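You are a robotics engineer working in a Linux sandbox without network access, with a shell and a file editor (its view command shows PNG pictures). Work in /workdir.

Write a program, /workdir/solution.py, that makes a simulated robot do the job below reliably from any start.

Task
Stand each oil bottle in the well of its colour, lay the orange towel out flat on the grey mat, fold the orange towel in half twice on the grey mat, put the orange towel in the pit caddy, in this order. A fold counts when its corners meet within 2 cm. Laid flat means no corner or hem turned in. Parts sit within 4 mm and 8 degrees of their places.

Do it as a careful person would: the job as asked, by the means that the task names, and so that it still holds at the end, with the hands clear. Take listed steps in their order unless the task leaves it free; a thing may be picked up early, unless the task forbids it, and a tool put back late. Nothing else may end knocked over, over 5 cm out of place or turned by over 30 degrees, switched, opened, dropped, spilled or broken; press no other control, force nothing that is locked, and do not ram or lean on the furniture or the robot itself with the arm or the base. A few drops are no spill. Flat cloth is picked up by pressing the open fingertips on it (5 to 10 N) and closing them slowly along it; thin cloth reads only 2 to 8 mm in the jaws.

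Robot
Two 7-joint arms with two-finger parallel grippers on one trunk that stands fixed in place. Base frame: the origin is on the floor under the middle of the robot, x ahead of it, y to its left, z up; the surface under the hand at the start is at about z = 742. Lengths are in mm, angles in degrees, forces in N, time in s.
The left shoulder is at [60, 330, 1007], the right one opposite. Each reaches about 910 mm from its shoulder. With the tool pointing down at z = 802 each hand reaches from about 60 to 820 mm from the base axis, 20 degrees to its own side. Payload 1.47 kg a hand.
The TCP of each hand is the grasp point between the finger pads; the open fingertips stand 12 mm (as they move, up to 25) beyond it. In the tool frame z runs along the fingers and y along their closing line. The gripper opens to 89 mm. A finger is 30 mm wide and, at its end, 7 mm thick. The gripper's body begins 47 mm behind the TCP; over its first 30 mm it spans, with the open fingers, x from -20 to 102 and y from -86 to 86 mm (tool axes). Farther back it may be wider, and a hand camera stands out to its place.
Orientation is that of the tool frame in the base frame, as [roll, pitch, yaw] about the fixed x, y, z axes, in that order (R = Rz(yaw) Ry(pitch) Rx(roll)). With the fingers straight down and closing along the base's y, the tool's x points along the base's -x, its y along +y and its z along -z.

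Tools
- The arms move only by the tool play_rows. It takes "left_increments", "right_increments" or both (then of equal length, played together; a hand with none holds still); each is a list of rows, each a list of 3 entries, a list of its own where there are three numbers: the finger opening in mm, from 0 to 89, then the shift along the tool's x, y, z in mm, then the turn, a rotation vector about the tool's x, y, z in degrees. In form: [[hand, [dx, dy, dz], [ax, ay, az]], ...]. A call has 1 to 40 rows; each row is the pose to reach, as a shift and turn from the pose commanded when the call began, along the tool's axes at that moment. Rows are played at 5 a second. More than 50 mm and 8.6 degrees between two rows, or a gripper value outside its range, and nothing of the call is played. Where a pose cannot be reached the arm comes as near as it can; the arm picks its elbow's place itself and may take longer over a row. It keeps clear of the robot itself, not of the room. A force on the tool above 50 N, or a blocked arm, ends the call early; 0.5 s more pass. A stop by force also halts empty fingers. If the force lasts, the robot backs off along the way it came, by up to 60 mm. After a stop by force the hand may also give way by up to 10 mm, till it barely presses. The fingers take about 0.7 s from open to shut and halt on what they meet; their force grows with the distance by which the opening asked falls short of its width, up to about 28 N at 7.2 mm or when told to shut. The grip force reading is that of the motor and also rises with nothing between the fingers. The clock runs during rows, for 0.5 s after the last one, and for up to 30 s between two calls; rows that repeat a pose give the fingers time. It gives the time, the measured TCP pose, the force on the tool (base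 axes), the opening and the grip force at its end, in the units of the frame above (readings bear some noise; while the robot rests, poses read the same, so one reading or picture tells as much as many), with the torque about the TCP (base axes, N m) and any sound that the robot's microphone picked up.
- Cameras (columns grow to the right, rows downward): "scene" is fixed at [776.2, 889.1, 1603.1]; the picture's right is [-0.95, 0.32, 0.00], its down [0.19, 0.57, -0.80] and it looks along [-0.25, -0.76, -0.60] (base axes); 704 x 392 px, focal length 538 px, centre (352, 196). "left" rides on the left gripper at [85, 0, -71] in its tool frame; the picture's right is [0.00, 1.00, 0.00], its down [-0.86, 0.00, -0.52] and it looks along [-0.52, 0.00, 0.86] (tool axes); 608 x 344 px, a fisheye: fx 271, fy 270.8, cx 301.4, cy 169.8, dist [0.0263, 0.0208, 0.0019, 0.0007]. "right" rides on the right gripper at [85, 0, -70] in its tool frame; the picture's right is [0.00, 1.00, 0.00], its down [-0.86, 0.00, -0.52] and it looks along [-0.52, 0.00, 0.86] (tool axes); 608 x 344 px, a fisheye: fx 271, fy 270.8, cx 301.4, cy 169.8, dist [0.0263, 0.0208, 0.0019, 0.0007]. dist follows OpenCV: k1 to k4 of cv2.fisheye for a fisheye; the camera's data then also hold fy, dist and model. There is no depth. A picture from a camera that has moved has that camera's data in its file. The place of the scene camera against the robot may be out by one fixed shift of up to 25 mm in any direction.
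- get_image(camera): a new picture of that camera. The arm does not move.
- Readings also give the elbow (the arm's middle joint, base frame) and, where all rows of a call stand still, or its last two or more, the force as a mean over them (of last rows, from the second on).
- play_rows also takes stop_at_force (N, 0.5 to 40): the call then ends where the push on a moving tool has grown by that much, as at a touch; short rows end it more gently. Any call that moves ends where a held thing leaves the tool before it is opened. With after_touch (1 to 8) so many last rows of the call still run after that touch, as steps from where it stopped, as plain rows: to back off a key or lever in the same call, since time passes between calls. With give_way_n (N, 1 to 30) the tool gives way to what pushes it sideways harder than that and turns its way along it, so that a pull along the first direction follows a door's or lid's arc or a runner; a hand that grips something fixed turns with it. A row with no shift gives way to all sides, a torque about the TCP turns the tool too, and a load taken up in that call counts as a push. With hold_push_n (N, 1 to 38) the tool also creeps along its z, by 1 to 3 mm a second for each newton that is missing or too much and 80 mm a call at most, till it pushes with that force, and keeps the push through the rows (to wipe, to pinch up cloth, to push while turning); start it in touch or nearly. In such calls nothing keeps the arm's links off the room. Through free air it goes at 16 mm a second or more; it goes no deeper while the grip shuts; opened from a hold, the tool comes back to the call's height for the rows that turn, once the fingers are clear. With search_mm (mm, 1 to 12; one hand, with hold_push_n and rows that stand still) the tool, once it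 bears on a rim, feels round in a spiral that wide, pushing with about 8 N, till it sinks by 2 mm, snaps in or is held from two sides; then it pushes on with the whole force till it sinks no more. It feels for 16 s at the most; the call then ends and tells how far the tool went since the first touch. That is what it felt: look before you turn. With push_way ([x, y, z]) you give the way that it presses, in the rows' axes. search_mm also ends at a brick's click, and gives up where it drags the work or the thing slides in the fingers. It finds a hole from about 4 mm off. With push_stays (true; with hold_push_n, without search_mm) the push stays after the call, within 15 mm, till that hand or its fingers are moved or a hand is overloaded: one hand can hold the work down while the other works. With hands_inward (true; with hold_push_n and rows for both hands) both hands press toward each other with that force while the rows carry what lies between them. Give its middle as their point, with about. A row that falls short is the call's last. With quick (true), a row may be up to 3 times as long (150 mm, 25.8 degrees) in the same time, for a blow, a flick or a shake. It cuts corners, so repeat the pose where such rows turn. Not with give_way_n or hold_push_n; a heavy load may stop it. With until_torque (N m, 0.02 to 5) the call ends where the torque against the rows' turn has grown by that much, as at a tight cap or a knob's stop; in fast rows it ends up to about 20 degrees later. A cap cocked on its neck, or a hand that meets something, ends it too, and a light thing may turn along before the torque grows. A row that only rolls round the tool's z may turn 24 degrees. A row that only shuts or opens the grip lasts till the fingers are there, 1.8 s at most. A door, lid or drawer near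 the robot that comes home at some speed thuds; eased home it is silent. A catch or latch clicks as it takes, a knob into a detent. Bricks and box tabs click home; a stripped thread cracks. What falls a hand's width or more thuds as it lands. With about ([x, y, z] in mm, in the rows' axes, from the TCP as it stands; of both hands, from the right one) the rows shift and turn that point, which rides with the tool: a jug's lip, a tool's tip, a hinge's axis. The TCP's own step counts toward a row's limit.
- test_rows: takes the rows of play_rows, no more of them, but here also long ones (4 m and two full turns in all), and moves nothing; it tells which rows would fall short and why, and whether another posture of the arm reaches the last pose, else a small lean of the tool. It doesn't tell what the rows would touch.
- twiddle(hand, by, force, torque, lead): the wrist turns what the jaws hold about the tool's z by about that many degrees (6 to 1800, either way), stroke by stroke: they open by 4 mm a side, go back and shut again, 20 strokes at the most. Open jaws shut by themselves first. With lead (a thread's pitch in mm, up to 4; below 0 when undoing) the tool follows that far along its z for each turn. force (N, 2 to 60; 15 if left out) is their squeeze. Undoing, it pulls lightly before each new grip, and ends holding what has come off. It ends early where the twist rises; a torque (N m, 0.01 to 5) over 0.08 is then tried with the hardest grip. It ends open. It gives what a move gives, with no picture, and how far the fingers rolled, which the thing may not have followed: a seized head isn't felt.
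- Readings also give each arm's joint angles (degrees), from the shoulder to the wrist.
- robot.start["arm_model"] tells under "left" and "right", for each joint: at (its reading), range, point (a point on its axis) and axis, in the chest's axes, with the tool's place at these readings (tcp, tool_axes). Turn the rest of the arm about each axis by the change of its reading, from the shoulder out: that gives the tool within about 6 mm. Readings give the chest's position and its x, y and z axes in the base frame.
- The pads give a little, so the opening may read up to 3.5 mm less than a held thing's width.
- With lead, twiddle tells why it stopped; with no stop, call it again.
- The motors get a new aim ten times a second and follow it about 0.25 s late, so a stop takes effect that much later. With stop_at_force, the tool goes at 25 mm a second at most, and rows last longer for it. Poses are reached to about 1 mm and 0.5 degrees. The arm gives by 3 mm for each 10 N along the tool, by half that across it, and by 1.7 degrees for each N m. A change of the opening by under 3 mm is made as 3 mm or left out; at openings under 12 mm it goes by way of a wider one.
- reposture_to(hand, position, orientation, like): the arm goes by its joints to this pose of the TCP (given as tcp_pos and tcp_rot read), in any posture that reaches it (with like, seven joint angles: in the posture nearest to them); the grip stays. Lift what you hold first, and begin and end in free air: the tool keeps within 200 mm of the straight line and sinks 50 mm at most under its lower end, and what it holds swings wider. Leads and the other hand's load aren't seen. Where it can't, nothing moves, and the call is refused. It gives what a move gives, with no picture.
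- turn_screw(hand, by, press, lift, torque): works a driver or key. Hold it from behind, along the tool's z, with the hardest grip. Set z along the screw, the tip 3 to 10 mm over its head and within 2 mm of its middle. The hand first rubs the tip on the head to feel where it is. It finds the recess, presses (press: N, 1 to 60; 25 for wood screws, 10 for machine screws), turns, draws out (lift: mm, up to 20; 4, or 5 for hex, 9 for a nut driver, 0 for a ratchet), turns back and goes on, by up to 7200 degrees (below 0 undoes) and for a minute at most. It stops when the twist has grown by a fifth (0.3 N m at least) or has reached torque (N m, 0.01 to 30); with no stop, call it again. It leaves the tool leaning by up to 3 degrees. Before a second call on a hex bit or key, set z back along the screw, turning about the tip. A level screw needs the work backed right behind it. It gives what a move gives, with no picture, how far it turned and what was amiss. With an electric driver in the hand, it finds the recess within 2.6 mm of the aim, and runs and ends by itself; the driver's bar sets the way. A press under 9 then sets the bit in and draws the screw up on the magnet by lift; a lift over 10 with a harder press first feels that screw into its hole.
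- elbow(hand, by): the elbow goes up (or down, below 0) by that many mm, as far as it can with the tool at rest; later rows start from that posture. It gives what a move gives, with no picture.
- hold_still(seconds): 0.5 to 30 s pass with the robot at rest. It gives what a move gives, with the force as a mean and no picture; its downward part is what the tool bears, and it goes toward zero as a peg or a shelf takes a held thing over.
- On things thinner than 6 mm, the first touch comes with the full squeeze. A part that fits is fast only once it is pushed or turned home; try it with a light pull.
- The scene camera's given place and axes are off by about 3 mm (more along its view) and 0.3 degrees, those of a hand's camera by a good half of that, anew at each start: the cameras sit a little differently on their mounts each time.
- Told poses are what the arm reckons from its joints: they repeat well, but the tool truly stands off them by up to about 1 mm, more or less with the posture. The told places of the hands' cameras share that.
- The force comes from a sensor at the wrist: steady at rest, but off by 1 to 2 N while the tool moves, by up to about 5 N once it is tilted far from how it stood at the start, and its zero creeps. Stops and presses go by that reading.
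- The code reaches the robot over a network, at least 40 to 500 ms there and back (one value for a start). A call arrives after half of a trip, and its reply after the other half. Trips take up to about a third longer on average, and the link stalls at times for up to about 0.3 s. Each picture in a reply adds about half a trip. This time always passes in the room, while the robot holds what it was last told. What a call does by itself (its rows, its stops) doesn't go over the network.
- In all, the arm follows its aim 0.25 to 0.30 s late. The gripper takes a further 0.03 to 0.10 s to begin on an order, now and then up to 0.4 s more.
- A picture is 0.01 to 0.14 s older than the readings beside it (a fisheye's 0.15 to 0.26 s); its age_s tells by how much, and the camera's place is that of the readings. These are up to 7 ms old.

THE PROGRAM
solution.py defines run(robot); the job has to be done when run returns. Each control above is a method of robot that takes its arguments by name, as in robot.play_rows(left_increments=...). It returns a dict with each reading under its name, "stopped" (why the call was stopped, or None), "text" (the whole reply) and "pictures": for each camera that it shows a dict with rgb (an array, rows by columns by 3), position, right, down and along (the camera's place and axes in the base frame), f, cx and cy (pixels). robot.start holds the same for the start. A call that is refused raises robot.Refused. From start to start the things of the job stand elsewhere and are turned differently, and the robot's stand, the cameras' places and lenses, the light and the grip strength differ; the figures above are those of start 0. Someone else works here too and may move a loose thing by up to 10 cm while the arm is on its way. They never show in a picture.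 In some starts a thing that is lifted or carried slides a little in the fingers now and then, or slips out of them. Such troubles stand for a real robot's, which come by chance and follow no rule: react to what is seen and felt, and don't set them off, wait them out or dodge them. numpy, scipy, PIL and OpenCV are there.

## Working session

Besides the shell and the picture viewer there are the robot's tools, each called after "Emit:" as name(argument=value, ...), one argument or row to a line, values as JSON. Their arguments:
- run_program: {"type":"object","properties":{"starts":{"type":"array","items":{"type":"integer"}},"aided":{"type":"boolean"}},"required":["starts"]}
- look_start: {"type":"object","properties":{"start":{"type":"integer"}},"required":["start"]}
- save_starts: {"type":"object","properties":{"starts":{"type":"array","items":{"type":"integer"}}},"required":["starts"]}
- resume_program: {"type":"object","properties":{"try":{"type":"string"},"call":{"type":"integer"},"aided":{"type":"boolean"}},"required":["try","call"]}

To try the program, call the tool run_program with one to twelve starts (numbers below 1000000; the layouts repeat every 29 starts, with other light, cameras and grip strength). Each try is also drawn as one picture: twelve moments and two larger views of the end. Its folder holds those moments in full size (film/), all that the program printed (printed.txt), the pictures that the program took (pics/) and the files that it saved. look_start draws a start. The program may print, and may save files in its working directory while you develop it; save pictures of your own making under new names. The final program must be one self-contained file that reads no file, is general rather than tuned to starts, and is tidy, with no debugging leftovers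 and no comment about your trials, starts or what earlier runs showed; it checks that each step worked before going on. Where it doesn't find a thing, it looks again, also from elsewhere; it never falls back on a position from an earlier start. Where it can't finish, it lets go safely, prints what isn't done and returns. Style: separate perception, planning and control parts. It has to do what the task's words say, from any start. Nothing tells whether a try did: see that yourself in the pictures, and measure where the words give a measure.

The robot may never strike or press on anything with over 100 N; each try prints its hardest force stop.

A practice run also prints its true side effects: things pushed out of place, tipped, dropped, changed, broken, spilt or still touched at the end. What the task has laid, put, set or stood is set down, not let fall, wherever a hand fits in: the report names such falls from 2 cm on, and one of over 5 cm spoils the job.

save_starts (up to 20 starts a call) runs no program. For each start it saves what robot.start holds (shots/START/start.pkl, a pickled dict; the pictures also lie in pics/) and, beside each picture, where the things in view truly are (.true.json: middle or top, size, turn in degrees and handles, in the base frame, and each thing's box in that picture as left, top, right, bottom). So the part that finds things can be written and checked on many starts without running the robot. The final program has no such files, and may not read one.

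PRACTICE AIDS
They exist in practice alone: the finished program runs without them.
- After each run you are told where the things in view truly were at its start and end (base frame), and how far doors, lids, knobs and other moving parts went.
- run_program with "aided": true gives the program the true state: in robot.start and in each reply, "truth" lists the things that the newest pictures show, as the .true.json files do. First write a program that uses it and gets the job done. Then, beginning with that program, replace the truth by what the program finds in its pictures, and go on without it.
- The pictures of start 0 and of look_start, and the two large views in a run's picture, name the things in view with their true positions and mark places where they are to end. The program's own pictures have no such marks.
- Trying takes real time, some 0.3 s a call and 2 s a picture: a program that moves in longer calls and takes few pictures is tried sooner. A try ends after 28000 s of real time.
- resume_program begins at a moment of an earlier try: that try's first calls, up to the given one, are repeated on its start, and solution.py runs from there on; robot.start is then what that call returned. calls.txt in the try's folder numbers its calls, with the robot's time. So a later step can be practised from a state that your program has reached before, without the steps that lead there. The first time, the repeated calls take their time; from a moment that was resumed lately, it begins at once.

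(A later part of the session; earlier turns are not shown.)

```bash
cd /workdir && ls && wc -l src/*.py && cat final.sh build.sh && cat src/a_base.py
```

```text
build.sh
dev
fallback1.py
final.sh
geo.py
last.sh
log.txt
mont.py
pics
rec.txt
runs
shots
solution.py
src
src_bak1
src_bak2
src_bak3
src_bak4
src_bak5
src_bak6
src_bak7
start0
summ.py
top.py
  137 src/a_base.py
  256 src/b_see.py
  241 src/b_see2.py
  130 src/c_plan.py
  312 src/c_plan2.py
  146 src/c_plan3.py
  130 src/d_ctl.py
  184 src/e_bottles.py
  307 src/e_towel.py
   29 src/f_run.py
 1872 total
# builds solution.py without development lines
cat src/a_base.py src/b*.py src/c*.py src/d*.py src/e*.py src/f*.py | grep -v '^ *dbg(' > solution.py
python -c "import ast;ast.parse(open('solution.py').read())"; grep -n "dbg\|DBG\|P\['" solution.py
cd /workdir; cat src/a_base.py src/b*.py src/c*.py src/d*.py src/e*.py "$@" > solution.py; python3 -m pyflakes solution.py 2>/dev/null | head; python3 -c "import ast;ast.parse(open('solution.py').read())"
"""Stands the oil bottles in their wells, spreads and folds the towel, and puts it in the caddy.

The file has five parts: geometry, perception, planning, control and the steps of the job.
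Lengths are in mm, angles in degrees, forces in N; places are in the robot's base frame.
"""
from collections import namedtuple
from contextlib import suppress
from itertools import combinations, permutations, product

import cv2
import numpy as np
from scipy.spatial.transform import Rotation

# The robot
HANDS = ("left", "right")
SHOULDER = {"left": np.array([60.0, 330.0, 1007.0]), "right": np.array([60.0, -330.0, 1007.0])}
WRIST_TO_TCP = 247.0
WRIST_OFFSET = 76.0
FULL_STRETCH = 640.0            # shoulder to wrist, with the elbow not quite straight
EASY_STRETCH = 625.0
ELBOW_ROOM = 300.0              # a wrist nearer to its shoulder drives the elbow back
CAMERA_IN_TOOL = np.array([85.0, 0.0, -71.0])
CLEAR_VIEW = 21.0               # from the tool's z to the middle of what the fingers leave free
TIP = 25.0                      # how far the nearly shut fingertips stand beyond the TCP
OPEN = 89.0

# The things
TABLE = 742.0
HUES = {"red": 4.0, "yellow": 54.0, "green": 135.0, "blue": 218.0, "purple": 283.0}
RIM = 776.5                     # height of the rings on the wells
WELL_PITCH = 35.5
WELLS_TO_TRAY = 135.0           # from the row of wells to the middle of the tray
CADDY_SIZE = (274.0, 184.0)
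WELLS_TO_MIDDLE = 115.0
FLOOR = 744.5                   # floor of the tray and of the wells
BOTTLE_RADIUS = 13.0
BOTTLE_HEIGHT = 95.0
CAP_HEIGHT = 78.0               # middle of the cap over the bottle's foot
FOOT_HIDDEN = 1.3               # the foot's rounded edge looks this much farther off than it is
MAT_SIZE = np.array([494.0, 474.0])
TOWEL_LENGTH, TOWEL_WIDTH = 372.0, 257.0
CARRY = 1135.0                  # height of fingertips that carry the hanging towel
FRONT = 45.0                    # how far behind the mat's front edge the towel is laid
WIDE_HOLD = 285.0               # hands farther apart than this don't hold a short hem
DIAGONAL_HOLD = 348.0           # nor, beyond this, a long one
RIGHT_LIMIT = -260.0            # other things lie to the right of this, from the mat's middle
WALL = -340.0                   # and the right elbow meets the wall here
MARGIN = 3.0                    # the towel's outline looks this much larger than it is
PACKET = np.array([194.0, 136.0])       # the towel, folded twice
PACKET_HEIGHT = 20.0
NEAT = 18.0                     # corners that seem this close are surely within the 20 allowed
BESIDE = 9.0                    # from an edge to the finger that is set down beside it
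SCOOP = 8.0                     # how much further a hand leans as it shuts on an edge
GENTLE = 12.0                   # an opening that holds the packet without shifting its layers
CORNER_BITE = 57.0              # how much of the packet's edge the hand takes to carry it
RIDGE_SKEW = 4.5
TRAIL_SLANT = 30.0
TRAIL_SKEW = 25.0


# ======================================================================================
# Geometry
# ======================================================================================

Pose = namedtuple("Pose", "pos yaw lean grip")
Pose.__doc__ = """A pose of a hand: the tool points down with its camera toward the heading
`yaw`; then the fingers swing out along the level vector `lean`, by its length in degrees."""


def pose_at(xy, z, yaw, grip, lean=(0.0, 0.0)):
    return Pose(np.array([xy[0], xy[1], z], float), float(yaw), np.array(lean, float), float(grip))


def norm(v):
    return float(np.linalg.norm(v))


def unit(v):
    return np.asarray(v, float) / max(norm(v), 1e-9)


def wrap(angle):
    return (angle + 180.0) % 360.0 - 180.0


def heading(v):
    return float(np.degrees(np.arctan2(v[1], v[0])))


def way(angle):
    return np.array([np.cos(np.radians(angle)), np.sin(np.radians(angle))])


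def left_of(v):
    return np.array([-v[1], v[0]])


def swing(lean):
    return Rotation.from_rotvec([lean[1], -lean[0], 0.0], degrees=True)


def rotation(pose):
    return swing(pose.lean) * Rotation.from_euler("xyz", [180.0, 0.0, pose.yaw], degrees=True)


def pose_from(position, turn, grip):
    axis = turn.apply([0.0, 0.0, 1.0])
    lean = unit(axis[:2]) * np.degrees(np.arctan2(norm(axis[:2]), -axis[2]))
    yaw = heading((swing(lean).inv() * turn).apply([1.0, 0.0, 0.0]))
    return Pose(np.array(position, float), yaw, lean, grip)


def fingertip(pose):
    return pose.pos + rotation(pose).apply([0.0, 0.0, TIP])


def by_fingertip(pose):
    """The pose that has its fingertips where the given one has its TCP."""
    return pose._replace(pos=2 * pose.pos - fingertip(pose))


def shifted(pose, xy=(0.0, 0.0), z=0.0):
    return pose._replace(pos=pose.pos + [xy[0], xy[1], z])


def project(picture, points):
    """Pixels (column, row) at which a hand camera shows points of the base frame."""
    d = np.asarray(points, float) - picture["position"]
    x, y, z = d @ picture["right"], d @ picture["down"], d @ picture["along"]
    r = np.maximum(np.hypot(x, y), 1e-9)
    angle = np.arctan2(r, z)
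    k, a2 = picture["dist"], angle * angle
    scale = angle * (1 + a2 * (k[0] + a2 * (k[1] + a2 * (k[2] + a2 * k[3])))) / r
    return np.stack([picture["cx"] + picture["f"] * x * scale,
                     picture["cy"] + picture["fy"] * y * scale], -1)
```

```bash
cd /workdir && cat src/e_towel.py src/f_run.py
```

```text
class Setback(Exception):
    """A step went wrong, and the towel has to be spread anew."""


class Towel:
    """Spreads the towel on the mat, folds it twice and puts it in the caddy."""

    def __init__(self, arms, bottles):
        self.arms, self.bottles = arms, bottles
        self.mat = None
        self.cloth = None
        self.allowed = NEAT
        self.steps_done = 0

    @property
    def room(self):
        return Room(self.bottles.caddy, self.mat)

    def find_mat(self):
        self.arms.move({"left": rest_pose("left")})
        for xy in ((560.0, -230.0), (560.0, -80.0), (480.0, -380.0)):
            self.mat = find_mat(self.arms.look("right", view_pose("right", xy, 470.0, 0.0)), xy)
            if self.mat:
                self.arms.mat = self.mat
                return
        raise GiveUp("the mat was not found")

    def view(self, xy, height, z, turn=0.0):
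        hand, other = HANDS if self.mat.side(xy) > 170.0 else HANDS[::-1]
        yaw = heading(self.mat.out) + (turn if hand == "right" else -turn)
        pose = view_pose(hand, xy + (0.0 if turn else 0.09 * height) * way(yaw), height, yaw)
        self.arms.travel({hand: pose, other: rest_pose(other)}, rest=2)
        return find_towel(self.arms.picture(hand), xy, z)

    def look(self, xy, height=480.0, z=TABLE + 4.0):
        """Finds the whole towel: near xy if it is there, else on the mat or beside it."""
        places = [xy] + [self.mat.place(*p) for p in ((200.0, 0.0), (100.0, 400.0), (150.0, 250.0))]
        for xy in places:
            cloth = self.view(xy, height, z)
            for more, turn in ((40.0, 0.0), (60.0, 90.0)):
                if cloth and not cloth.whole:
                    cloth = self.view(cloth.middle, height + more, z, turn)
            if cloth and cloth.whole:
                self.cloth = cloth
                return cloth
            height = 480.0
        raise GiveUp("the towel was not found")

    def held(self, hand):
        return self.arms.grip[hand] <= GENTLE and self.arms.width(hand) > max(self.arms.grip[hand] + 0.5, 1.5)

    def pinch(self, pinches, force=7.0):
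        """Presses the open fingertips on the cloth and shuts them. True if all hands hold it."""
        arms = self.arms
        poses = {hand: pinch.pose for hand, pinch in pinches.items()}
        arms.travel({**{hand: rest_pose(hand) for hand in HANDS}, **approach(pinches)})
        arms.move({hand: shifted(pose, z=60.0) for hand, pose in poses.items()})
        for hand, pose in poses.items():
            arms.move({hand: shifted(pose, z=-12.0)}, step=5.0, stop_at_force=2.5)
        arms.move({hand: arms.pose(hand) for hand in poses}, least=5, hold_push_n=force)
        shut = {hand: pinch.shut(arms.pose(hand)) for hand, pinch in pinches.items()}
        for _ in range(4):
            if not arms.move(shut, least=9 // max(map(len, shut.values())) + 1, hold_push_n=force):
                arms.grip.update({hand: arms.width(hand) for hand in shut})
                shut = {hand: poses[-1:] for hand, poses in shut.items()}
            elif max(map(arms.width, shut)) > 25.0:
                force = max(force / 2, 3.0)
                shut = {hand: [shifted(arms.pose(hand), z=1.0)] for hand in shut}
            else:
                break
        if all(self.held(hand) and arms.width(hand) < 30.0 for hand in pinches):
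            return True
        self.let_go(list(pinches))
        return False

    def carry(self, legs, step=20.0):
        """Moves the towel leg by leg, and makes sure after each that it is still held."""
        for leg in legs:
            for _ in range(3):
                arrived = self.arms.move(leg, step=step)
                if not all(self.held(hand) for hand in leg):
                    raise Setback("the towel slipped")
                if arrived:
                    break

    def let_go(self, hands, opening=56.0):
        self.arms.set_grip(hands, opening, least=3)
        self.arms.move({hand: drawn_in(hand, shifted(self.arms.pose(hand), z=150.0)) for hand in hands}, step=25.0)

    def poses(self):
        return {hand: self.arms.pose(hand) for hand in HANDS}

    def hang(self, slant):
        """Lifts the towel to the mat's front and draws it taut; returns the pair of hands."""
        self.carry(plan_lift(self.mat, self.poses(), slant), step=30.0)
        pair, front = pair_of(self.poses(), slant), middle_of(self.poses())
        if pair.span < 395.0:
            self.arms.move(pair._replace(span=400.0).at(front, CARRY), step=3.0, stop_at_force=2.0)
        if not all(map(self.held, HANDS)):
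            raise Setback("the towel slipped")
        return pair._replace(span=max(pair_of(self.poses()).span - 6.0, pair.span), out=heading(self.mat.out))

    def trail(self, pair):
        """Lays the hanging towel away from the robot, so that its free end comes to lie near."""
        legs = plan_trail(self.room, pair)
        self.carry(legs)
        self.let_go(HANDS)
        return (middle_of(legs[0]) + 2 * middle_of(legs[-1])) / 3

    def draw(self):
        """Lays down whatever one hand still holds, drawn out long."""
        if self.arms.grip["left"] == GENTLE:
            self.arms.set_grip(["left"], 0.0, least=3)
        holding = sorted(filter(self.held, HANDS), key=self.arms.width)[:1]
        free = [hand for hand in HANDS if hand not in holding]
        self.arms.set_grip(free, 56.0, least=3)
        self.arms.move({hand: drawn_in(hand, shifted(self.arms.pose(hand), z=60.0)) for hand in free})
        self.arms.travel({hand: rest_pose(hand) for hand in free})
        for hand in holding:
            with suppress(Setback):
                self.carry(plan_draw(self.mat, hand, self.arms.pose(hand)), step=25.0)
            self.let_go([hand])
        return self.mat.place(110.0, 20.0)

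    def lay(self, pair, length, width):
        """Lays the towel that hangs by a hem flat, toward the robot."""
        legs, middle = plan_lay(self.room, pair, length, width)
        self.carry(legs[:1], step=30.0)
        self.arms.wait(1.0)
        self.carry(legs[1:])
        self.smooth_out(pair, legs[-1])
        return middle

    def smooth_out(self, pair, poses):
        """Opens the hands on the hem that they have laid, each toward its own corner."""
        wider = pair._replace(span=pair.span + 36.0).at(middle_of(poses), fingertip(poses["left"])[2])
        self.arms.move({hand: pose._replace(grip=44.0) for hand, pose in wider.items()}, least=6)
        self.let_go(HANDS, 44.0)

    def put_down(self, hem, lengthwise, beyond):
        """Lifts what both hands have pinched and lays it down in the way that suits the hold."""
        pair = self.hang(0.0 if hem else TRAIL_SLANT)
        if pair.span < 140.0:
            return self.draw(), pair
        if hem and pair.span < 240.0:
            return self.lay(pair, TOWEL_LENGTH, TOWEL_WIDTH), pair
        if beyond and (215.0 if lengthwise else WIDE_HOLD) < pair.span < DIAGONAL_HOLD:
            return self.lay(pair._replace(slant=10.0), TOWEL_WIDTH, TOWEL_LENGTH), pair
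        return self.trail(pair), pair

    def fetch(self):
        """Takes the towel out of the tray and draws it out on the mat."""
        pinches = plan_fetch(self.bottles.caddy, self.cloth)
        if self.pinch(pinches, 5.0):
            pose = pinches["left"].pose
            self.arms.move({"left": within_reach("left", pose_at(pose.pos, TABLE + 460.0, pose.yaw, 0.0))}, step=25.0)
            return self.draw()
        return self.cloth.middle

    def spread(self, xy):
        """Lifts the towel by its tips and lays it down again, till it lies flat and ready for folding."""
        inset, last, best, stale, hem = 18.0, None, 0.0, 0, None
        for _ in range(30):
            cloth = self.look(xy)
            dbg('SPREAD', DBG.n, round(cloth.spread, 2))
            if cloth.is_flat() and lies_ready(self.room, cloth):
                return
            if self.bottles.caddy.distance(cloth.middle) < 0.0:
                xy = self.fetch()
                continue
            best, stale = (cloth.spread, 0) if cloth.spread > best + 0.05 else (best, stale + 1)
            hem = None if hem and cloth.spread < 0.8 else plan_hem(self.room, cloth)
            pinches = hem or stale < 5 and plan_tips(self.room, cloth, inset, last and last._replace(stale=stale))
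            if not pinches:
                pinches, best = plan_tip(self.room, cloth, inset), 0.0
            if not self.pinch(pinches):
                xy, inset = cloth.middle, min(inset + 8.0, 42.0)
                continue
            inset = 18.0
            try:
                if len(pinches) == 1:
                    xy, last = self.draw(), None
                    continue
                left, right = (fingertip(pose)[:2] for pose in self.poses().values())
                xy, pair = self.put_down(hem, cloth.lengthwise(left, right) > 0.7,
                                         left_of(right - left) @ (cloth.middle - left) > 0.0)
                last = Hold(np.array([fingertip(pose)[:2] for pose in self.poses().values()]), pair.span, 0)
            except Setback:
                dbg('SLIP')
                xy, last = self.draw(), None
        raise GiveUp("the towel could not be laid flat")

    def take(self, pinches, force):
        if not self.pinch(pinches, force):
            raise Setback("the pinch missed the towel")

    def check(self, gap):
        dbg('GAP', DBG.n, round(gap, 1))
        if gap > self.allowed:
            raise Setback("the corners don't meet")

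    def check_packet(self, out):
        """Makes sure, by the packet's outline and from close by, that its four corners meet."""
        self.check(packet_gap(self.cloth, out))
        corner, out = self.cloth.stack(out)
        self.arms.travel({"right": rest_pose("right")})
        picture = self.arms.look("left", view_pose("left", corner + 10.0 * (out + left_of(out)), 200.0))
        cloth = find_towel(picture, corner, TABLE + 14.0)
        self.check(top_gap(picture, cloth.outermost(corner, out), out) if cloth else np.inf)

    def thickness(self, corner, out, back):
        """Feels how thick the packet is beside its left edge, so far back from its four corners."""
        arms, pose = self.arms, plan_feel(self.room, corner, out, back)
        arms.travel({"left": drawn_in("left", shifted(pose, z=150.0))})
        arms.move({"left": shifted(pose, z=55.0)})
        arms.move({"left": pose}, step=4.0, stop_at_force=2.5)
        dbg('FEEL0', r1(fingertip(arms.pose("left"))[2] - TABLE))
        arms.move({"left": arms.pose("left")}, least=8, hold_push_n=4.0)
        height = fingertip(arms.pose("left"))[2] - TABLE
        dbg('FEEL', r1(height), r1(pose.lean))
        arms.move({"left": [shifted(pose, z=55.0), drawn_in("left", shifted(pose, z=150.0))]}, step=25.0)
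        return height

    def fold_across(self):
        """Lifts the towel by the middles of its long hems and lays it down doubled."""
        self.take(plan_halving(self.room, self.cloth), 7.0)
        up, down = plan_doubling(self.room, self.poses())
        self.carry(up)
        self.arms.wait(1.0)
        self.carry(down, step=15.0)
        self.let_go(HANDS, 30.0)
        self.look(middle_of(down[-1]) + TOWEL_LENGTH / 4 * self.mat.out, 330.0, TABLE + 6.0)
        self.check(halving_gap(self.cloth, self.mat.out))

    def fold_along(self):
        """Turns the right edge of the doubled towel over onto the left one."""
        box = self.cloth.box(self.mat.out)
        pinch, legs = plan_turnover(self.cloth.corners(box))
        self.take({"right": pinch}, 12.0)
        self.carry(legs, step=12.0)
        self.arms.move({"right": plan_release(self.arms.pose("right"), 30.0)}, step=8.0, least=5)
        self.arms.shift(["right"], z=120.0)
        self.look(box.place(0.0, box.width / 4), 260.0, TABLE + 12.0)
        self.check_packet(self.mat.out)
        corner, out = self.cloth.stack(self.mat.out)
        if abs(self.thickness(corner, out, 32.0) - self.thickness(corner, out, 100.0)) > 2.6:
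            raise Setback("a corner is turned in")

    def stow(self):
        """Takes the packet next to its four corners and lays it in the tray."""
        arms, ahead = self.arms, self.bottles.caddy.inward
        goal = self.bottles.caddy.tray + 90.0 * ahead + 72.0 * left_of(ahead)
        corner, out = self.cloth.stack(self.mat.out)
        cost, pinch = corner_pinch(self.room, corner, out)
        if cost > 12.0:
            raise Setback("the hand has no room at the towel's corner")
        turn = wrap(pinch.pose.yaw - heading(pinch.inward))
        self.take({"left": pinch}, 12.0)
        grip = fingertip(arms.pose("left"))[:2]
        self.carry(plan_raising(grip, out, turn), step=20.0)
        depth, side = (grip - corner) @ np.transpose([out, left_of(out)])
        legs = plan_lowering(goal + depth * ahead + side * left_of(ahead), ahead, turn)
        self.carry(legs[:1], step=30.0)
        arms.wait(1.0)
        self.carry(legs[1:], step=12.0)
        self.stroke_flat(ahead)

    def stroke_flat(self, ahead):
        """Sets the held edge down and opens the hand on it, so that the outer finger strokes it flat."""
        arms, opening = self.arms, CORNER_BITE + 5.0
        arms.shift(["left"], z=-22.0, step=4.0, stop_at_force=2.0)
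        opened = shifted(arms.pose("left"), (opening - arms.width("left")) / 2 * ahead)._replace(grip=opening)
        arms.move({"left": opened}, least=11, rest=3, hold_push_n=5.0)
        arms.shift(["left"], z=50.0, step=12.0)
        arms.move({"left": drawn_in("left", shifted(arms.pose("left"), z=100.0))})

    def check_tray(self):
        """Makes sure that the packet lies in the tray, with its corners still together."""
        caddy = self.bottles.caddy
        picture = self.arms.look("left", view_pose("left", caddy.tray + 15.0 * caddy.inward, 280.0))
        self.cloth = find_towel(picture, caddy.tray, TABLE + 14.0) or self.look(caddy.tray)
        if max(map(caddy.distance, self.cloth.outline)) > 0.0:
            raise Setback("the towel isn't inside the caddy")
        self.check_packet(caddy.inward)

    def put_away(self):
        """Goes through the towel's steps, and starts over wherever one of them goes wrong."""
        xy = self.mat.place(100.0, 400.0)
        for attempt in range(12):
            self.allowed, self.steps_done = NEAT + max(attempt - 5, 0), 0
            self.spread(xy)
            try:
                self.steps_done = 1
                self.fold_across()
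                self.fold_along()
                self.steps_done = 2
                self.bottles.stand_all()
                self.stow()
                self.check_tray()
                self.steps_done = 3
                return
            except Setback as reason:
                dbg('REDO', reason)
                self.draw()
                xy = self.cloth.middle
        raise GiveUp("the towel's corners could not be brought together")



def clear_hands(arms):
    """Lowers whatever the hands still hold, lets go of it and takes them away."""
    for hand in HANDS:
        if arms.grip[hand] <= GENTLE and arms.width(hand) > 1.5:
            arms.shift([hand], z=TABLE - arms.pose(hand).pos[2], step=5.0, stop_at_force=3.0)
            arms.set_grip([hand], 56.0, least=3)
        if arms.pose(hand).pos[2] < TABLE + 150.0:
            arms.move({hand: drawn_in(hand, shifted(arms.pose(hand), z=150.0))}, step=25.0)
    arms.travel({hand: rest_pose(hand) for hand in HANDS})


def run(robot):
    arms = Arms(robot)
    bottles = Bottles(arms)
    towel = Towel(arms, bottles)
    for hand in reversed(HANDS):
        arms.unwind(hand, rest_pose(hand))
    try:
        bottles.stand_all()
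        towel.find_mat()
        towel.put_away()
        bottles.stand_all()
    except (GiveUp, robot.Refused) as reason:
        steps = [] if bottles.caddy and not bottles.left_to_do() else ["standing the bottles in their wells"]
        steps += ["laying the towel flat", "folding it twice", "putting it in the caddy"][towel.steps_done:]
        print(f"Not done: {', '.join(steps) or 'the last look at the bottles'} ({reason}).")
    clear_hands(arms)
```

```bash
cd /workdir && cat src/c_plan3.py src/b_see2.py
```

```text
# ----------------------------------------------------------------------- folding the towel

def lies_ready(room, cloth):
    """Whether the flat towel lies lengthwise on the mat, where the hands can fold it."""
    box = cloth.box(room.mat.out)
    return (box.depth > box.width and box.out @ room.mat.out > 0.97 and room.mat.margin(cloth.outline) > 3.0
            and plan_halving(room, cloth) is not None)


def plan_halving(room, cloth):
    """Pinches that raise a ridge across the middle of the flat towel."""
    box = cloth.box(room.mat.out)
    corners = cloth.corners(box)
    middle, across = corners.mean(0), unit(3.0 * unit(corners[3] - corners[2]) + left_of(box.out))
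    yaw = heading(sum(cloth.side(middle, side * across)[1] * side for side in (1.0, -1.0))) + 90.0 - RIDGE_SKEW
    options = []
    for hand, side in zip(HANDS, (1.0, -1.0)):
        xy = middle + side * (cloth.side(middle, side * across)[0] - 22.0) * across
        pinches = (pinch_at(hand, xy, yaw + turn, 44.0) for turn in (0.0, 180.0))
        options.append([(awkwardness(room, hand, pinch.pose), pinch) for pinch in pinches])
    plans = [(cost + more, {"left": a, "right": b}) for (cost, a), (more, b) in product(*options)
             if max(cost, more) < 6.0 and gap_between({"left": a.pose, "right": b.pose}) > 18.0]
    return min(plans, key=lambda entry: entry[0])[1] if plans else None


def plan_doubling(room, poses):
    """Legs that lift the ridge till both halves hang, and legs that lay them down together.

    In the bend of the second fold the inner layer gains on the outer one. The ridge is pinched a
    little askew, and the left hand leans as the halves touch down: both shift the upper half to
    the left, and so share out that gain.
    """
    mat, pair, (far, side) = room.mat, pair_of(poses), packet_place(room)
    legs = []
    for depth, z, share in ((200.0, 198.0, 1.0), (160.0, 153.0, 1.0), (100.0, 98.0, 0.7), (20.0, 25.0, 0.2), (0.0, 8.0, 0.0)):
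        legs.append({hand: within_reach(hand, pose_at(
            mat.place(far - PACKET[0] + 15.0 + depth, side + sign * pair.span / 2), TABLE + z,
            heading(mat.out) + pair.yaws[hand], 0.0, share * lean * mat.out))
            for hand, sign, lean in zip(HANDS, (1.0, -1.0), (65.0, 0.0))})
    return [pair.at(middle_of(poses), TABLE + 208.0), legs[0]], legs[1:]


def edge_pinch(xy, inward, bite, grip, turn, tilt, tip=0.0):
    """A pinch on all layers of an edge, with one finger beside it and one `bite` inside it.
    The hand leans inward by `tilt`, and along the edge by `tip`."""
    opening, lean = bite + BESIDE, tilt * inward + tip * left_of(inward)
    pose = pose_at(xy + (bite - opening / 2) * inward, TABLE, heading(inward) + turn, opening, lean)
    return EdgePinch(by_fingertip(pose), inward, grip)


def plan_turnover(corners):
    """The right hand's pinch on the doubled towel's right edge, and the legs that roll that edge
    over till its far corner lies on the left one.

    The hand stays low and leans far: the curved cloth is stiff enough to carry its corners.
    """
    near_left, near_right, far_right, far_left = corners
    out, bite = unit(far_right - near_right), 52.0
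    over = left_of(out)
    start = far_right + MARGIN * over - PACKET[0] / 2 * out
    skew = 0.66 * (far_left - far_right) @ out + 6.4
    end = ((near_left + far_left) / 2 - start) @ over + 0.23 * skew + 5.3 - bite
    pinch = edge_pinch(start, over, bite, 0.0, -90.0, 8.0)
    stops = ((bite + 4.0, 22.0, 10.0), (bite + 8.0, 40.0, 45.0), (bite + 30.0, 52.0, 62.0), (bite + 70.0, 58.0, 62.0),
             (end - 70.0, 54.0, 58.0), (end - 20.0, 44.0, 48.0), (end, 32.0, 42.0))
    return pinch, [{"right": by_fingertip(pose_at(start + along * (over + skew / end * out), TABLE + z,
                                                  pinch.pose.yaw, pinch.grip, -lean * over))} for along, z, lean in stops]


def plan_release(pose, opening):
    """Poses in which a leaning hand raises its upper finger and draws the lower one from under an edge."""
    aside = -unit(pose.lean)
    closing = rotation(pose).apply([0.0, 1.0, 0.0])
    opened = pose._replace(pos=pose.pos + (opening / 2 - 6.0) * np.sign(closing[2]) * closing, grip=opening)
    return [opened, shifted(opened, 40.0 * aside, 14.0)]


def corner_pinch(room, corner, out):
    """The left hand's pinch on the packet's far edge, next to the place where the four corners meet."""
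    pinches = (edge_pinch(corner - 31.0 * left_of(out), -out, CORNER_BITE, GENTLE, turn, 11.0, tip)
               for turn, tip in product((90.0, -90.0), (0.0, 4.0, 8.0)))
    turn = heading(room.caddy.inward) - heading(out)

    def cost(pinch):
        stowed = pose_at(room.caddy.tray + 50.0 * room.caddy.inward, TABLE, pinch.pose.yaw + turn, 0.0)
        poses = [pinch.pose] + pinch.shut(shifted(pinch.pose, z=6.0))
        return (max(awkwardness(room, "left", pose) for pose in poses) + abs(pinch.pose.lean @ left_of(out)) / 4.0
                + max(abs(roll("left", stowed)) - 135.0, 0.0) / 10.0)

    return min(((cost(pinch), pinch) for pinch in pinches), key=lambda entry: entry[0])


def plan_feel(room, corner, out, back):
    """The pose in which the left hand's shut fingertips would reach the mat through the packet."""
    yaw = corner_pinch(room, corner, out)[1].pose.yaw
    return within_reach("left", pose_at(corner - back * out - 32.0 * left_of(out), TABLE, yaw, 0.0))


def packet_place(room):
    """Depth and side of a place for the doubled towel's far edge at which the hands have room to
    fold it again and to pick it up."""
    mat = room.mat

    def cost(place):
        far, side = place
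        pinch, legs = plan_turnover(Box(mat.place(far - PACKET[0] / 2, side), mat.out, PACKET[0], TOWEL_WIDTH + 6.0).corners)
        folding = [pinch.pose] + [leg["right"] for leg in legs[-3:]] + plan_release(legs[-1]["right"], 30.0)
        folding += [pose_at(mat.place(far - PACKET[0] + 15.0, side - 105.0), TABLE + 30.0, 0.0, 0.0)]
        taking = corner_pinch(room, mat.place(far + 6.0, side + TOWEL_WIDTH / 2 + 15.0), mat.out)[0]
        return (max(awkwardness(room, "right", pose) for pose in folding) + taking
                + abs(side - 40.0) / 100.0 + abs(FRONT + PACKET[0] - far) / 100.0)

    sides = np.arange(clear_side(room, FRONT, PACKET[0] + 30.0, TOWEL_WIDTH + 20.0), -96.0, -10.0)
    return min(product(PACKET[0] + FRONT + np.array([0.0, -22.0, 22.0]), sides), key=cost)


# ----------------------------------------------------------------------- stowing the towel

def over_packet(grip, out, turn, stops):
    """Legs of the left hand, which holds the packet near a corner, between that corner's place and the packet's middle."""
    return [{"left": within_reach("left", pose_at(grip - back * way(heading(out) + 20.0), TABLE + z,
                                                  heading(-out) + turn, GENTLE, -lean * out))} for back, z, lean in stops]


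def plan_raising(grip, out, turn):
    """Legs that peel the packet off the mat, till it hangs higher than the bottles."""
    return over_packet(grip, out, turn, ((10.0, 70.0, 19.0), (50.0, 135.0, 14.0), (110.0, 240.0, 0.0), (110.0, 335.0, 0.0)))


def plan_lowering(grip, out, turn):
    """Legs that lay the hanging packet down, with the hand ending just over a place."""
    return over_packet(grip, out, turn, ((110.0, 335.0, 0.0), (125.0, 202.0, 0.0), (122.0, 177.0, 0.0), (88.0, 120.0, 0.0),
                                         (45.0, 72.0, 0.0), (12.0, 36.0, 0.0), (0.0, 24.0, 0.0)))


def plan_fetch(caddy, cloth):
    """A pinch for the left hand on a towel that lies in the tray, clear of the walls and the bottles."""
    axes = np.array([caddy.inward, left_of(caddy.inward)])
    inside = cloth.outline + 45.0 * np.array([unit(cloth.middle - xy) for xy in cloth.outline])
    offsets = (inside - caddy.tray) @ axes.T
    best = offsets[np.linalg.norm(offsets - [60.0, 30.0], axis=1).argmin()]
    xy = caddy.tray + np.clip(best, [-10.0, -45.0], [70.0, 45.0]) @ axes
    pinches = (pinch_at("left", xy, heading(caddy.inward) + turn, 36.0) for turn in (0.0, 90.0, -90.0, 180.0))
    return {"left": min(pinches, key=lambda pinch: abs(roll("left", pinch.pose)))}
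# ------------------------------------------------------------------------ mat and towel

class Mat(namedtuple("Mat", "middle out")):
    """`out` runs along the mat's sides, away from the robot."""

    @property
    def left(self):
        return left_of(self.out)

    def place(self, depth, side):
        """The place `depth` behind the mat's front edge and `side` to the left of its middle."""
        return self.middle + (depth - MAT_SIZE[0] / 2) * self.out + side * self.left

    def depth(self, xy):
        return (xy - self.middle) @ self.out + MAT_SIZE[0] / 2

    def side(self, xy):
        return (xy - self.middle) @ self.left

    def margin(self, points):
        """How far the outermost of some points lies inside the mat."""
        offsets = np.abs((np.asarray(points) - self.middle) @ np.transpose([self.out, self.left]))
        return float((MAT_SIZE / 2 - offsets).min())


def find_mat(picture, middle):
    """The rectangle of the mat's size that is grey inside its edge and wood outside it."""
    plan = Plan(picture, middle, 600.0, TABLE, 3.0)
    red, _, blue = cv2.split(plan.rgb)
    warmth = np.clip(((red - blue) / (red + blue + 0.02) - 0.06) / 0.06, -1, 1) * plan.seen
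    grid = np.dstack(np.mgrid[-122:123, -122:123] * plan.step)
    best, mat = 0.3, None
    for angle in range(-44, 45, 2):
        axes = np.transpose([way(angle), way(angle + 90)])
        beyond = (np.abs(grid @ axes) - MAT_SIZE / 2).max(2)
        outside, inside = (beyond > 0) & (beyond < 15), (beyond < 0) & (beyond > -15)
        kernel = np.float32(outside / outside.sum() - inside / inside.sum()) / 2
        fit = cv2.filter2D(np.float32(warmth), -1, kernel, borderType=cv2.BORDER_CONSTANT)
        if fit.max() > best:
            best = fit.max()
            mat = Mat(plan.place(*np.unravel_index(fit.argmax(), fit.shape)), way(angle))
    return mat


Tip = namedtuple("Tip", "xy inward angle to_stripe index")
Edge = namedtuple("Edge", "length bulge stripe_off stripe_slant")
Edge.__doc__ = """A piece of the outline: how far it strays from its chord, how far from its middle
the stripe runs into it, and by how many degrees the stripe is out of square there."""


class Box(namedtuple("Box", "middle out depth width")):
    def place(self, depth, side):
        """The place so far behind the middle and to the left of it."""
        return self.middle + depth * self.out + side * left_of(self.out)

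    @property
    def corners(self):
        return np.array([self.place(a * self.depth / 2, b * self.width / 2)
                         for a, b in ((-1, 1), (-1, -1), (1, -1), (1, 1))])


def fit_line(points):
    """A point on the line through points, and its direction."""
    return points.mean(0), np.linalg.svd(points - points.mean(0), full_matrices=False)[2][0]


def crossing(a, b):
    return a[0] + a[1] * (left_of(b[1]) @ (b[0] - a[0])) / (left_of(b[1]) @ a[1])


class Cloth:
    """The towel's outline, counterclockwise with a point every PITCH mm."""

    PITCH = 2.0

    def __init__(self, plan, mask, white):
        contour = max(cv2.findContours(mask, cv2.RETR_EXTERNAL, cv2.CHAIN_APPROX_NONE)[0], key=len)
        points = plan.origin + plan.step * contour[:, 0, ::-1]
        points = np.mean([np.roll(points, k, 0) for k in range(-2, 3)], axis=0)
        if cv2.contourArea(np.float32(points), True) < 0:
            points = points[::-1]
        run = np.cumsum(np.linalg.norm(points - np.roll(points, 1, 0), axis=1))
        marks = np.arange(run[0], run[-1], self.PITCH)
        self.outline = np.transpose([np.interp(marks, run, column) for column in points.T])
        self.area = cv2.contourArea(np.float32(self.outline))
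        self.spread = self.area / (TOWEL_LENGTH * TOWEL_WIDTH)
        self.middle = plan.xy[mask > 0].mean(0)
        tangent = np.roll(self.outline, -3, 0) - np.roll(self.outline, 3, 0)
        normal = tangent[:, ::-1] * [-1, 1] / np.linalg.norm(tangent, axis=1)[:, None].clip(1e-6)
        self.stripe = plan.xy[cv2.erode(np.uint8(white), plan.disc(3.0)) > 0]
        self.whole = plan.at(plan.seen, self.outline - 5.0 * normal).min() > 0.5

    def run(self, first, last):
        """Indices of the outline from one index to another."""
        count = len(self.outline)
        return (first + np.arange((last - first) % count + 1)) % count

    def tips(self):
        """The corners of the outline, in their order along it."""
        ahead = np.roll(self.outline, -11, 0) - self.outline
        behind = np.roll(self.outline, 11, 0) - self.outline
        angles = np.degrees(np.arctan2(behind[:, 1], behind[:, 0])
                            - np.arctan2(ahead[:, 1], ahead[:, 0])) % 360
        least = np.min([np.roll(angles, k) for k in range(-9, 10)], axis=0)
        return [Tip(self.outline[i], unit(unit(ahead[i]) + unit(behind[i])), angles[i],
                    np.linalg.norm(self.stripe - self.outline[i], axis=1).min(initial=200.0), i)
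                for i in np.flatnonzero((angles == least) & (angles < 145))]

    def edge(self, first, second):
        """Describes the outline between two tips, taken the shorter way round."""
        points = self.outline[min(self.run(first.index, second.index),
                                  self.run(second.index, first.index), key=len)]
        along, length = unit(second.xy - first.xy), norm(second.xy - first.xy)
        bulge = np.abs((points - first.xy) @ left_of(along)).max()
        gaps = np.linalg.norm(self.stripe[:, None] - points[::3], axis=2).min(1, initial=99.0)
        if not (gaps < 8.0).any():
            return Edge(length, bulge, None, None)
        end = np.median(self.stripe[gaps < 8.0], axis=0)
        near = self.stripe[np.linalg.norm(self.stripe - end, axis=1) < 70.0]
        slant = np.degrees(np.arcsin(min(abs(unit(near.mean(0) - end) @ along), 1.0)))
        return Edge(length, bulge, (end - first.xy) @ along - length / 2, slant)

    def lengthwise(self, a, b):
        """How nearly (0 to 1) the stripe runs along the line between two places; 0 if it hardly shows."""
        if len(self.stripe) < 300:
            return 0.0
        middle, along = fit_line(self.stripe)
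        spreads = ((self.stripe - middle) @ np.transpose([along, left_of(along)])).std(0)
        return float(along @ unit(a - b)) ** 2 if spreads[0] > max(30.0, 2.2 * spreads[1]) else 0.0

    def is_flat(self):
        """Whether the outline has the towel's full size and four square corners."""
        box = self.box(way(0.0))
        tips = np.array([tip.xy for tip in self.tips() if tip.angle < 120.0] or [self.middle])
        gaps = np.linalg.norm(tips[:, None] - box.corners, axis=2).min(0)
        return (self.spread > 0.965 and gaps.max() < 24.0 and max(box.depth, box.width) > TOWEL_LENGTH
                and min(box.depth, box.width) > TOWEL_WIDTH - 7.0)

    def corners(self, box):
        """Where the lines along the four sides meet: near left, near right, far right, far left."""
        ends, lines = box.corners, []
        for start, end in zip(ends, np.roll(ends, -1, 0)):
            along, across = ((self.outline - start) @ axis for axis in (unit(end - start), left_of(unit(end - start))))
            points = self.outline[(np.abs(along / norm(end - start) - 0.5) < 0.36) & (np.abs(across) < 40.0)]
            lines.append(fit_line(points if len(points) > 10 else np.array([start, end])))
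        return np.array([crossing(lines[k - 1], lines[k]) for k in range(4)])

    def stack(self, out):
        """Where the packet's outermost layers end at its far left corner, and the direction of its long sides."""
        box = self.box(out)
        near_left, _, far_right, far_left = self.corners(box)
        out = unit(unit(far_left - near_left) + left_of(unit(far_right - far_left)) + box.out)
        return self.outermost(far_left, out), out

    def outermost(self, xy, out):
        """The corner of the outline's part near a place: as far out and to the left as that part reaches."""
        axes, distances = np.array([out, left_of(out)]), np.linalg.norm(self.outline - xy, axis=1)
        return ((self.outline[distances < distances.min() + 47.0] @ axes.T).max(0) - MARGIN) @ axes

    def side(self, xy, direction):
        """How far the outline lies from a place inside it, and the way that it runs there, clockwise."""
        ahead, beside = ((self.outline - xy) @ axis for axis in (direction, left_of(direction)))
        along = fit_line(self.outline[(ahead > 0.0) & (np.abs(beside) < 50.0)])[1]
        return np.median(ahead[(ahead > 0.0) & (np.abs(beside) < 20.0)]), along * np.sign(left_of(along) @ direction)

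    def box(self, out):
        """The least rectangle round the outline; its `out` is the side nearest to that given."""
        angle = cv2.minAreaRect(np.float32(self.outline))[2]
        out = max((way(angle + 90 * k) for k in range(4)), key=lambda side: side @ out)
        axes = np.array([out, left_of(out)])
        low, high = np.percentile(self.outline @ axes.T, [2, 98], axis=0)
        return Box((low + high) / 2 @ axes, out, *(high - low))


def find_towel(picture, middle, z=TABLE + 4.0):
    """The largest orange patch, with the white stripe that runs through it."""
    plan = Plan(picture, middle, 480.0, z, 1.25)
    red, green, _ = cv2.split(plan.rgb)
    tint = cv2.GaussianBlur((red - green) / (red + green + 0.04), (0, 0), 0.8)
    vivid = (tint > 0.175) & (plan.saturation > 0.55) & plan.seen
    core = np.uint8(vivid & (np.abs(plan.hue - 23.0) < 9.0))
    core = cv2.morphologyEx(core, cv2.MORPH_OPEN, plan.disc(4.0))
    count, labels = cv2.connectedComponents(cv2.dilate(core, plan.disc(22.0)))
    areas = np.bincount(labels[core > 0], minlength=count) * plan.step ** 2
    reds = np.bincount(labels[vivid & (np.abs(wrap(plan.hue)) < 8.0)], minlength=count)
    areas[reds * plan.step ** 2 > 0.15 * areas] = 0.0        # the tape gun's roll has a red hub
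    if areas.max() < 9000.0:
        return None
    near = labels == areas.argmax()
    core = near & (core > 0)
    orange = near & (tint > 0.62 * np.median(tint[core])) & (plan.hue > 8.0) & (plan.hue < 40.0)
    orange = cv2.morphologyEx(np.uint8(orange & plan.seen), cv2.MORPH_OPEN, plan.disc(2.5))
    between = cv2.morphologyEx(orange, cv2.MORPH_CLOSE, plan.disc(45.0)) > 0
    level = cv2.blur(green * core, (91, 91)) / cv2.blur(np.float32(core), (91, 91)).clip(1e-3)
    pale = plan.saturation < 0.3
    beside = np.uint8(pale & (green > 1.6 * level)) & cv2.dilate(orange, plan.disc(34.0))
    white = (between & pale & (green > 1.25 * level)) | (cv2.morphologyEx(beside, cv2.MORPH_OPEN, plan.disc(2.5)) > 0)
    mask = cv2.morphologyEx(orange | np.uint8(white), cv2.MORPH_CLOSE, plan.disc(4.0))
    return Cloth(plan, mask, white)




def halving_gap(cloth, out):
    """About how far apart the corners of the doubled towel are: layers that are out of line make
    its outline longer, wider or less square."""
    box = cloth.box(out)
    _, _, far_right, far_left = cloth.corners(box)
    return max(0.8 * (norm(far_left - far_right) - TOWEL_WIDTH), 2.0 * abs(box.depth - TOWEL_LENGTH / 2 - 5.0),
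               390.0 * (1.0 - cloth.area / (box.depth * box.width)))


def packet_gap(cloth, out):
    """The same for the towel that is folded twice."""
    box = cloth.box(out)
    return max(1.2 * abs(box.depth - TOWEL_LENGTH / 2), 1.13 * abs(box.width - TOWEL_WIDTH / 2),
               200.0 * (1.0 - cloth.area / (box.depth * box.width)))


def inner_edge(picture, corner, along, inward, runs):
    """How far inside the packet's corner the innermost of its layers ends, on the side that runs
    `along` from there. Each layer's edge shows as a straight step in the shade."""
    depths, runs = np.arange(-8.0, 40.0, 0.5), np.arange(*runs)
    slopes, steps = np.linspace(-0.25, 0.25, 11), []
    for slope in slopes:
        xy = (corner + runs[:, None, None] * along
              + (depths + slope * (runs - runs.mean())[:, None])[..., None] * inward)
        rgb, seen = sample(picture, np.dstack([xy, np.full(xy.shape[:2], TABLE + PACKET_HEIGHT)]))
        shade = cv2.GaussianBlur(np.log(rgb[..., 0] + 2.0 * rgb[..., 1] + 0.05), (0, 0), 1.8, sigmaY=1.0)
        steps.append(np.abs((np.gradient(shade, 0.5, axis=1) * seen).mean(0)))
    step = np.max(steps, axis=0)
    peaks = np.flatnonzero((step > 0.045) & (step == cv2.dilate(step, np.ones((7, 1))).ravel()))
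    if not len(peaks):
        return 0.0
    return depths[peaks[-1]] - slopes[np.argmax(steps, axis=0)[peaks[-1]]] * (runs.mean() - 8.0)


def top_gap(picture, corner, out):
    """How far the top layer's corner is from the outermost ones, in a close picture of the packet."""
    return float(np.hypot(inner_edge(picture, corner, -out, -left_of(out), (14.0, 48.0)) + 1.5,
                          inner_edge(picture, corner, -left_of(out), -out, (24.0, 62.0)) + 2.0))
```

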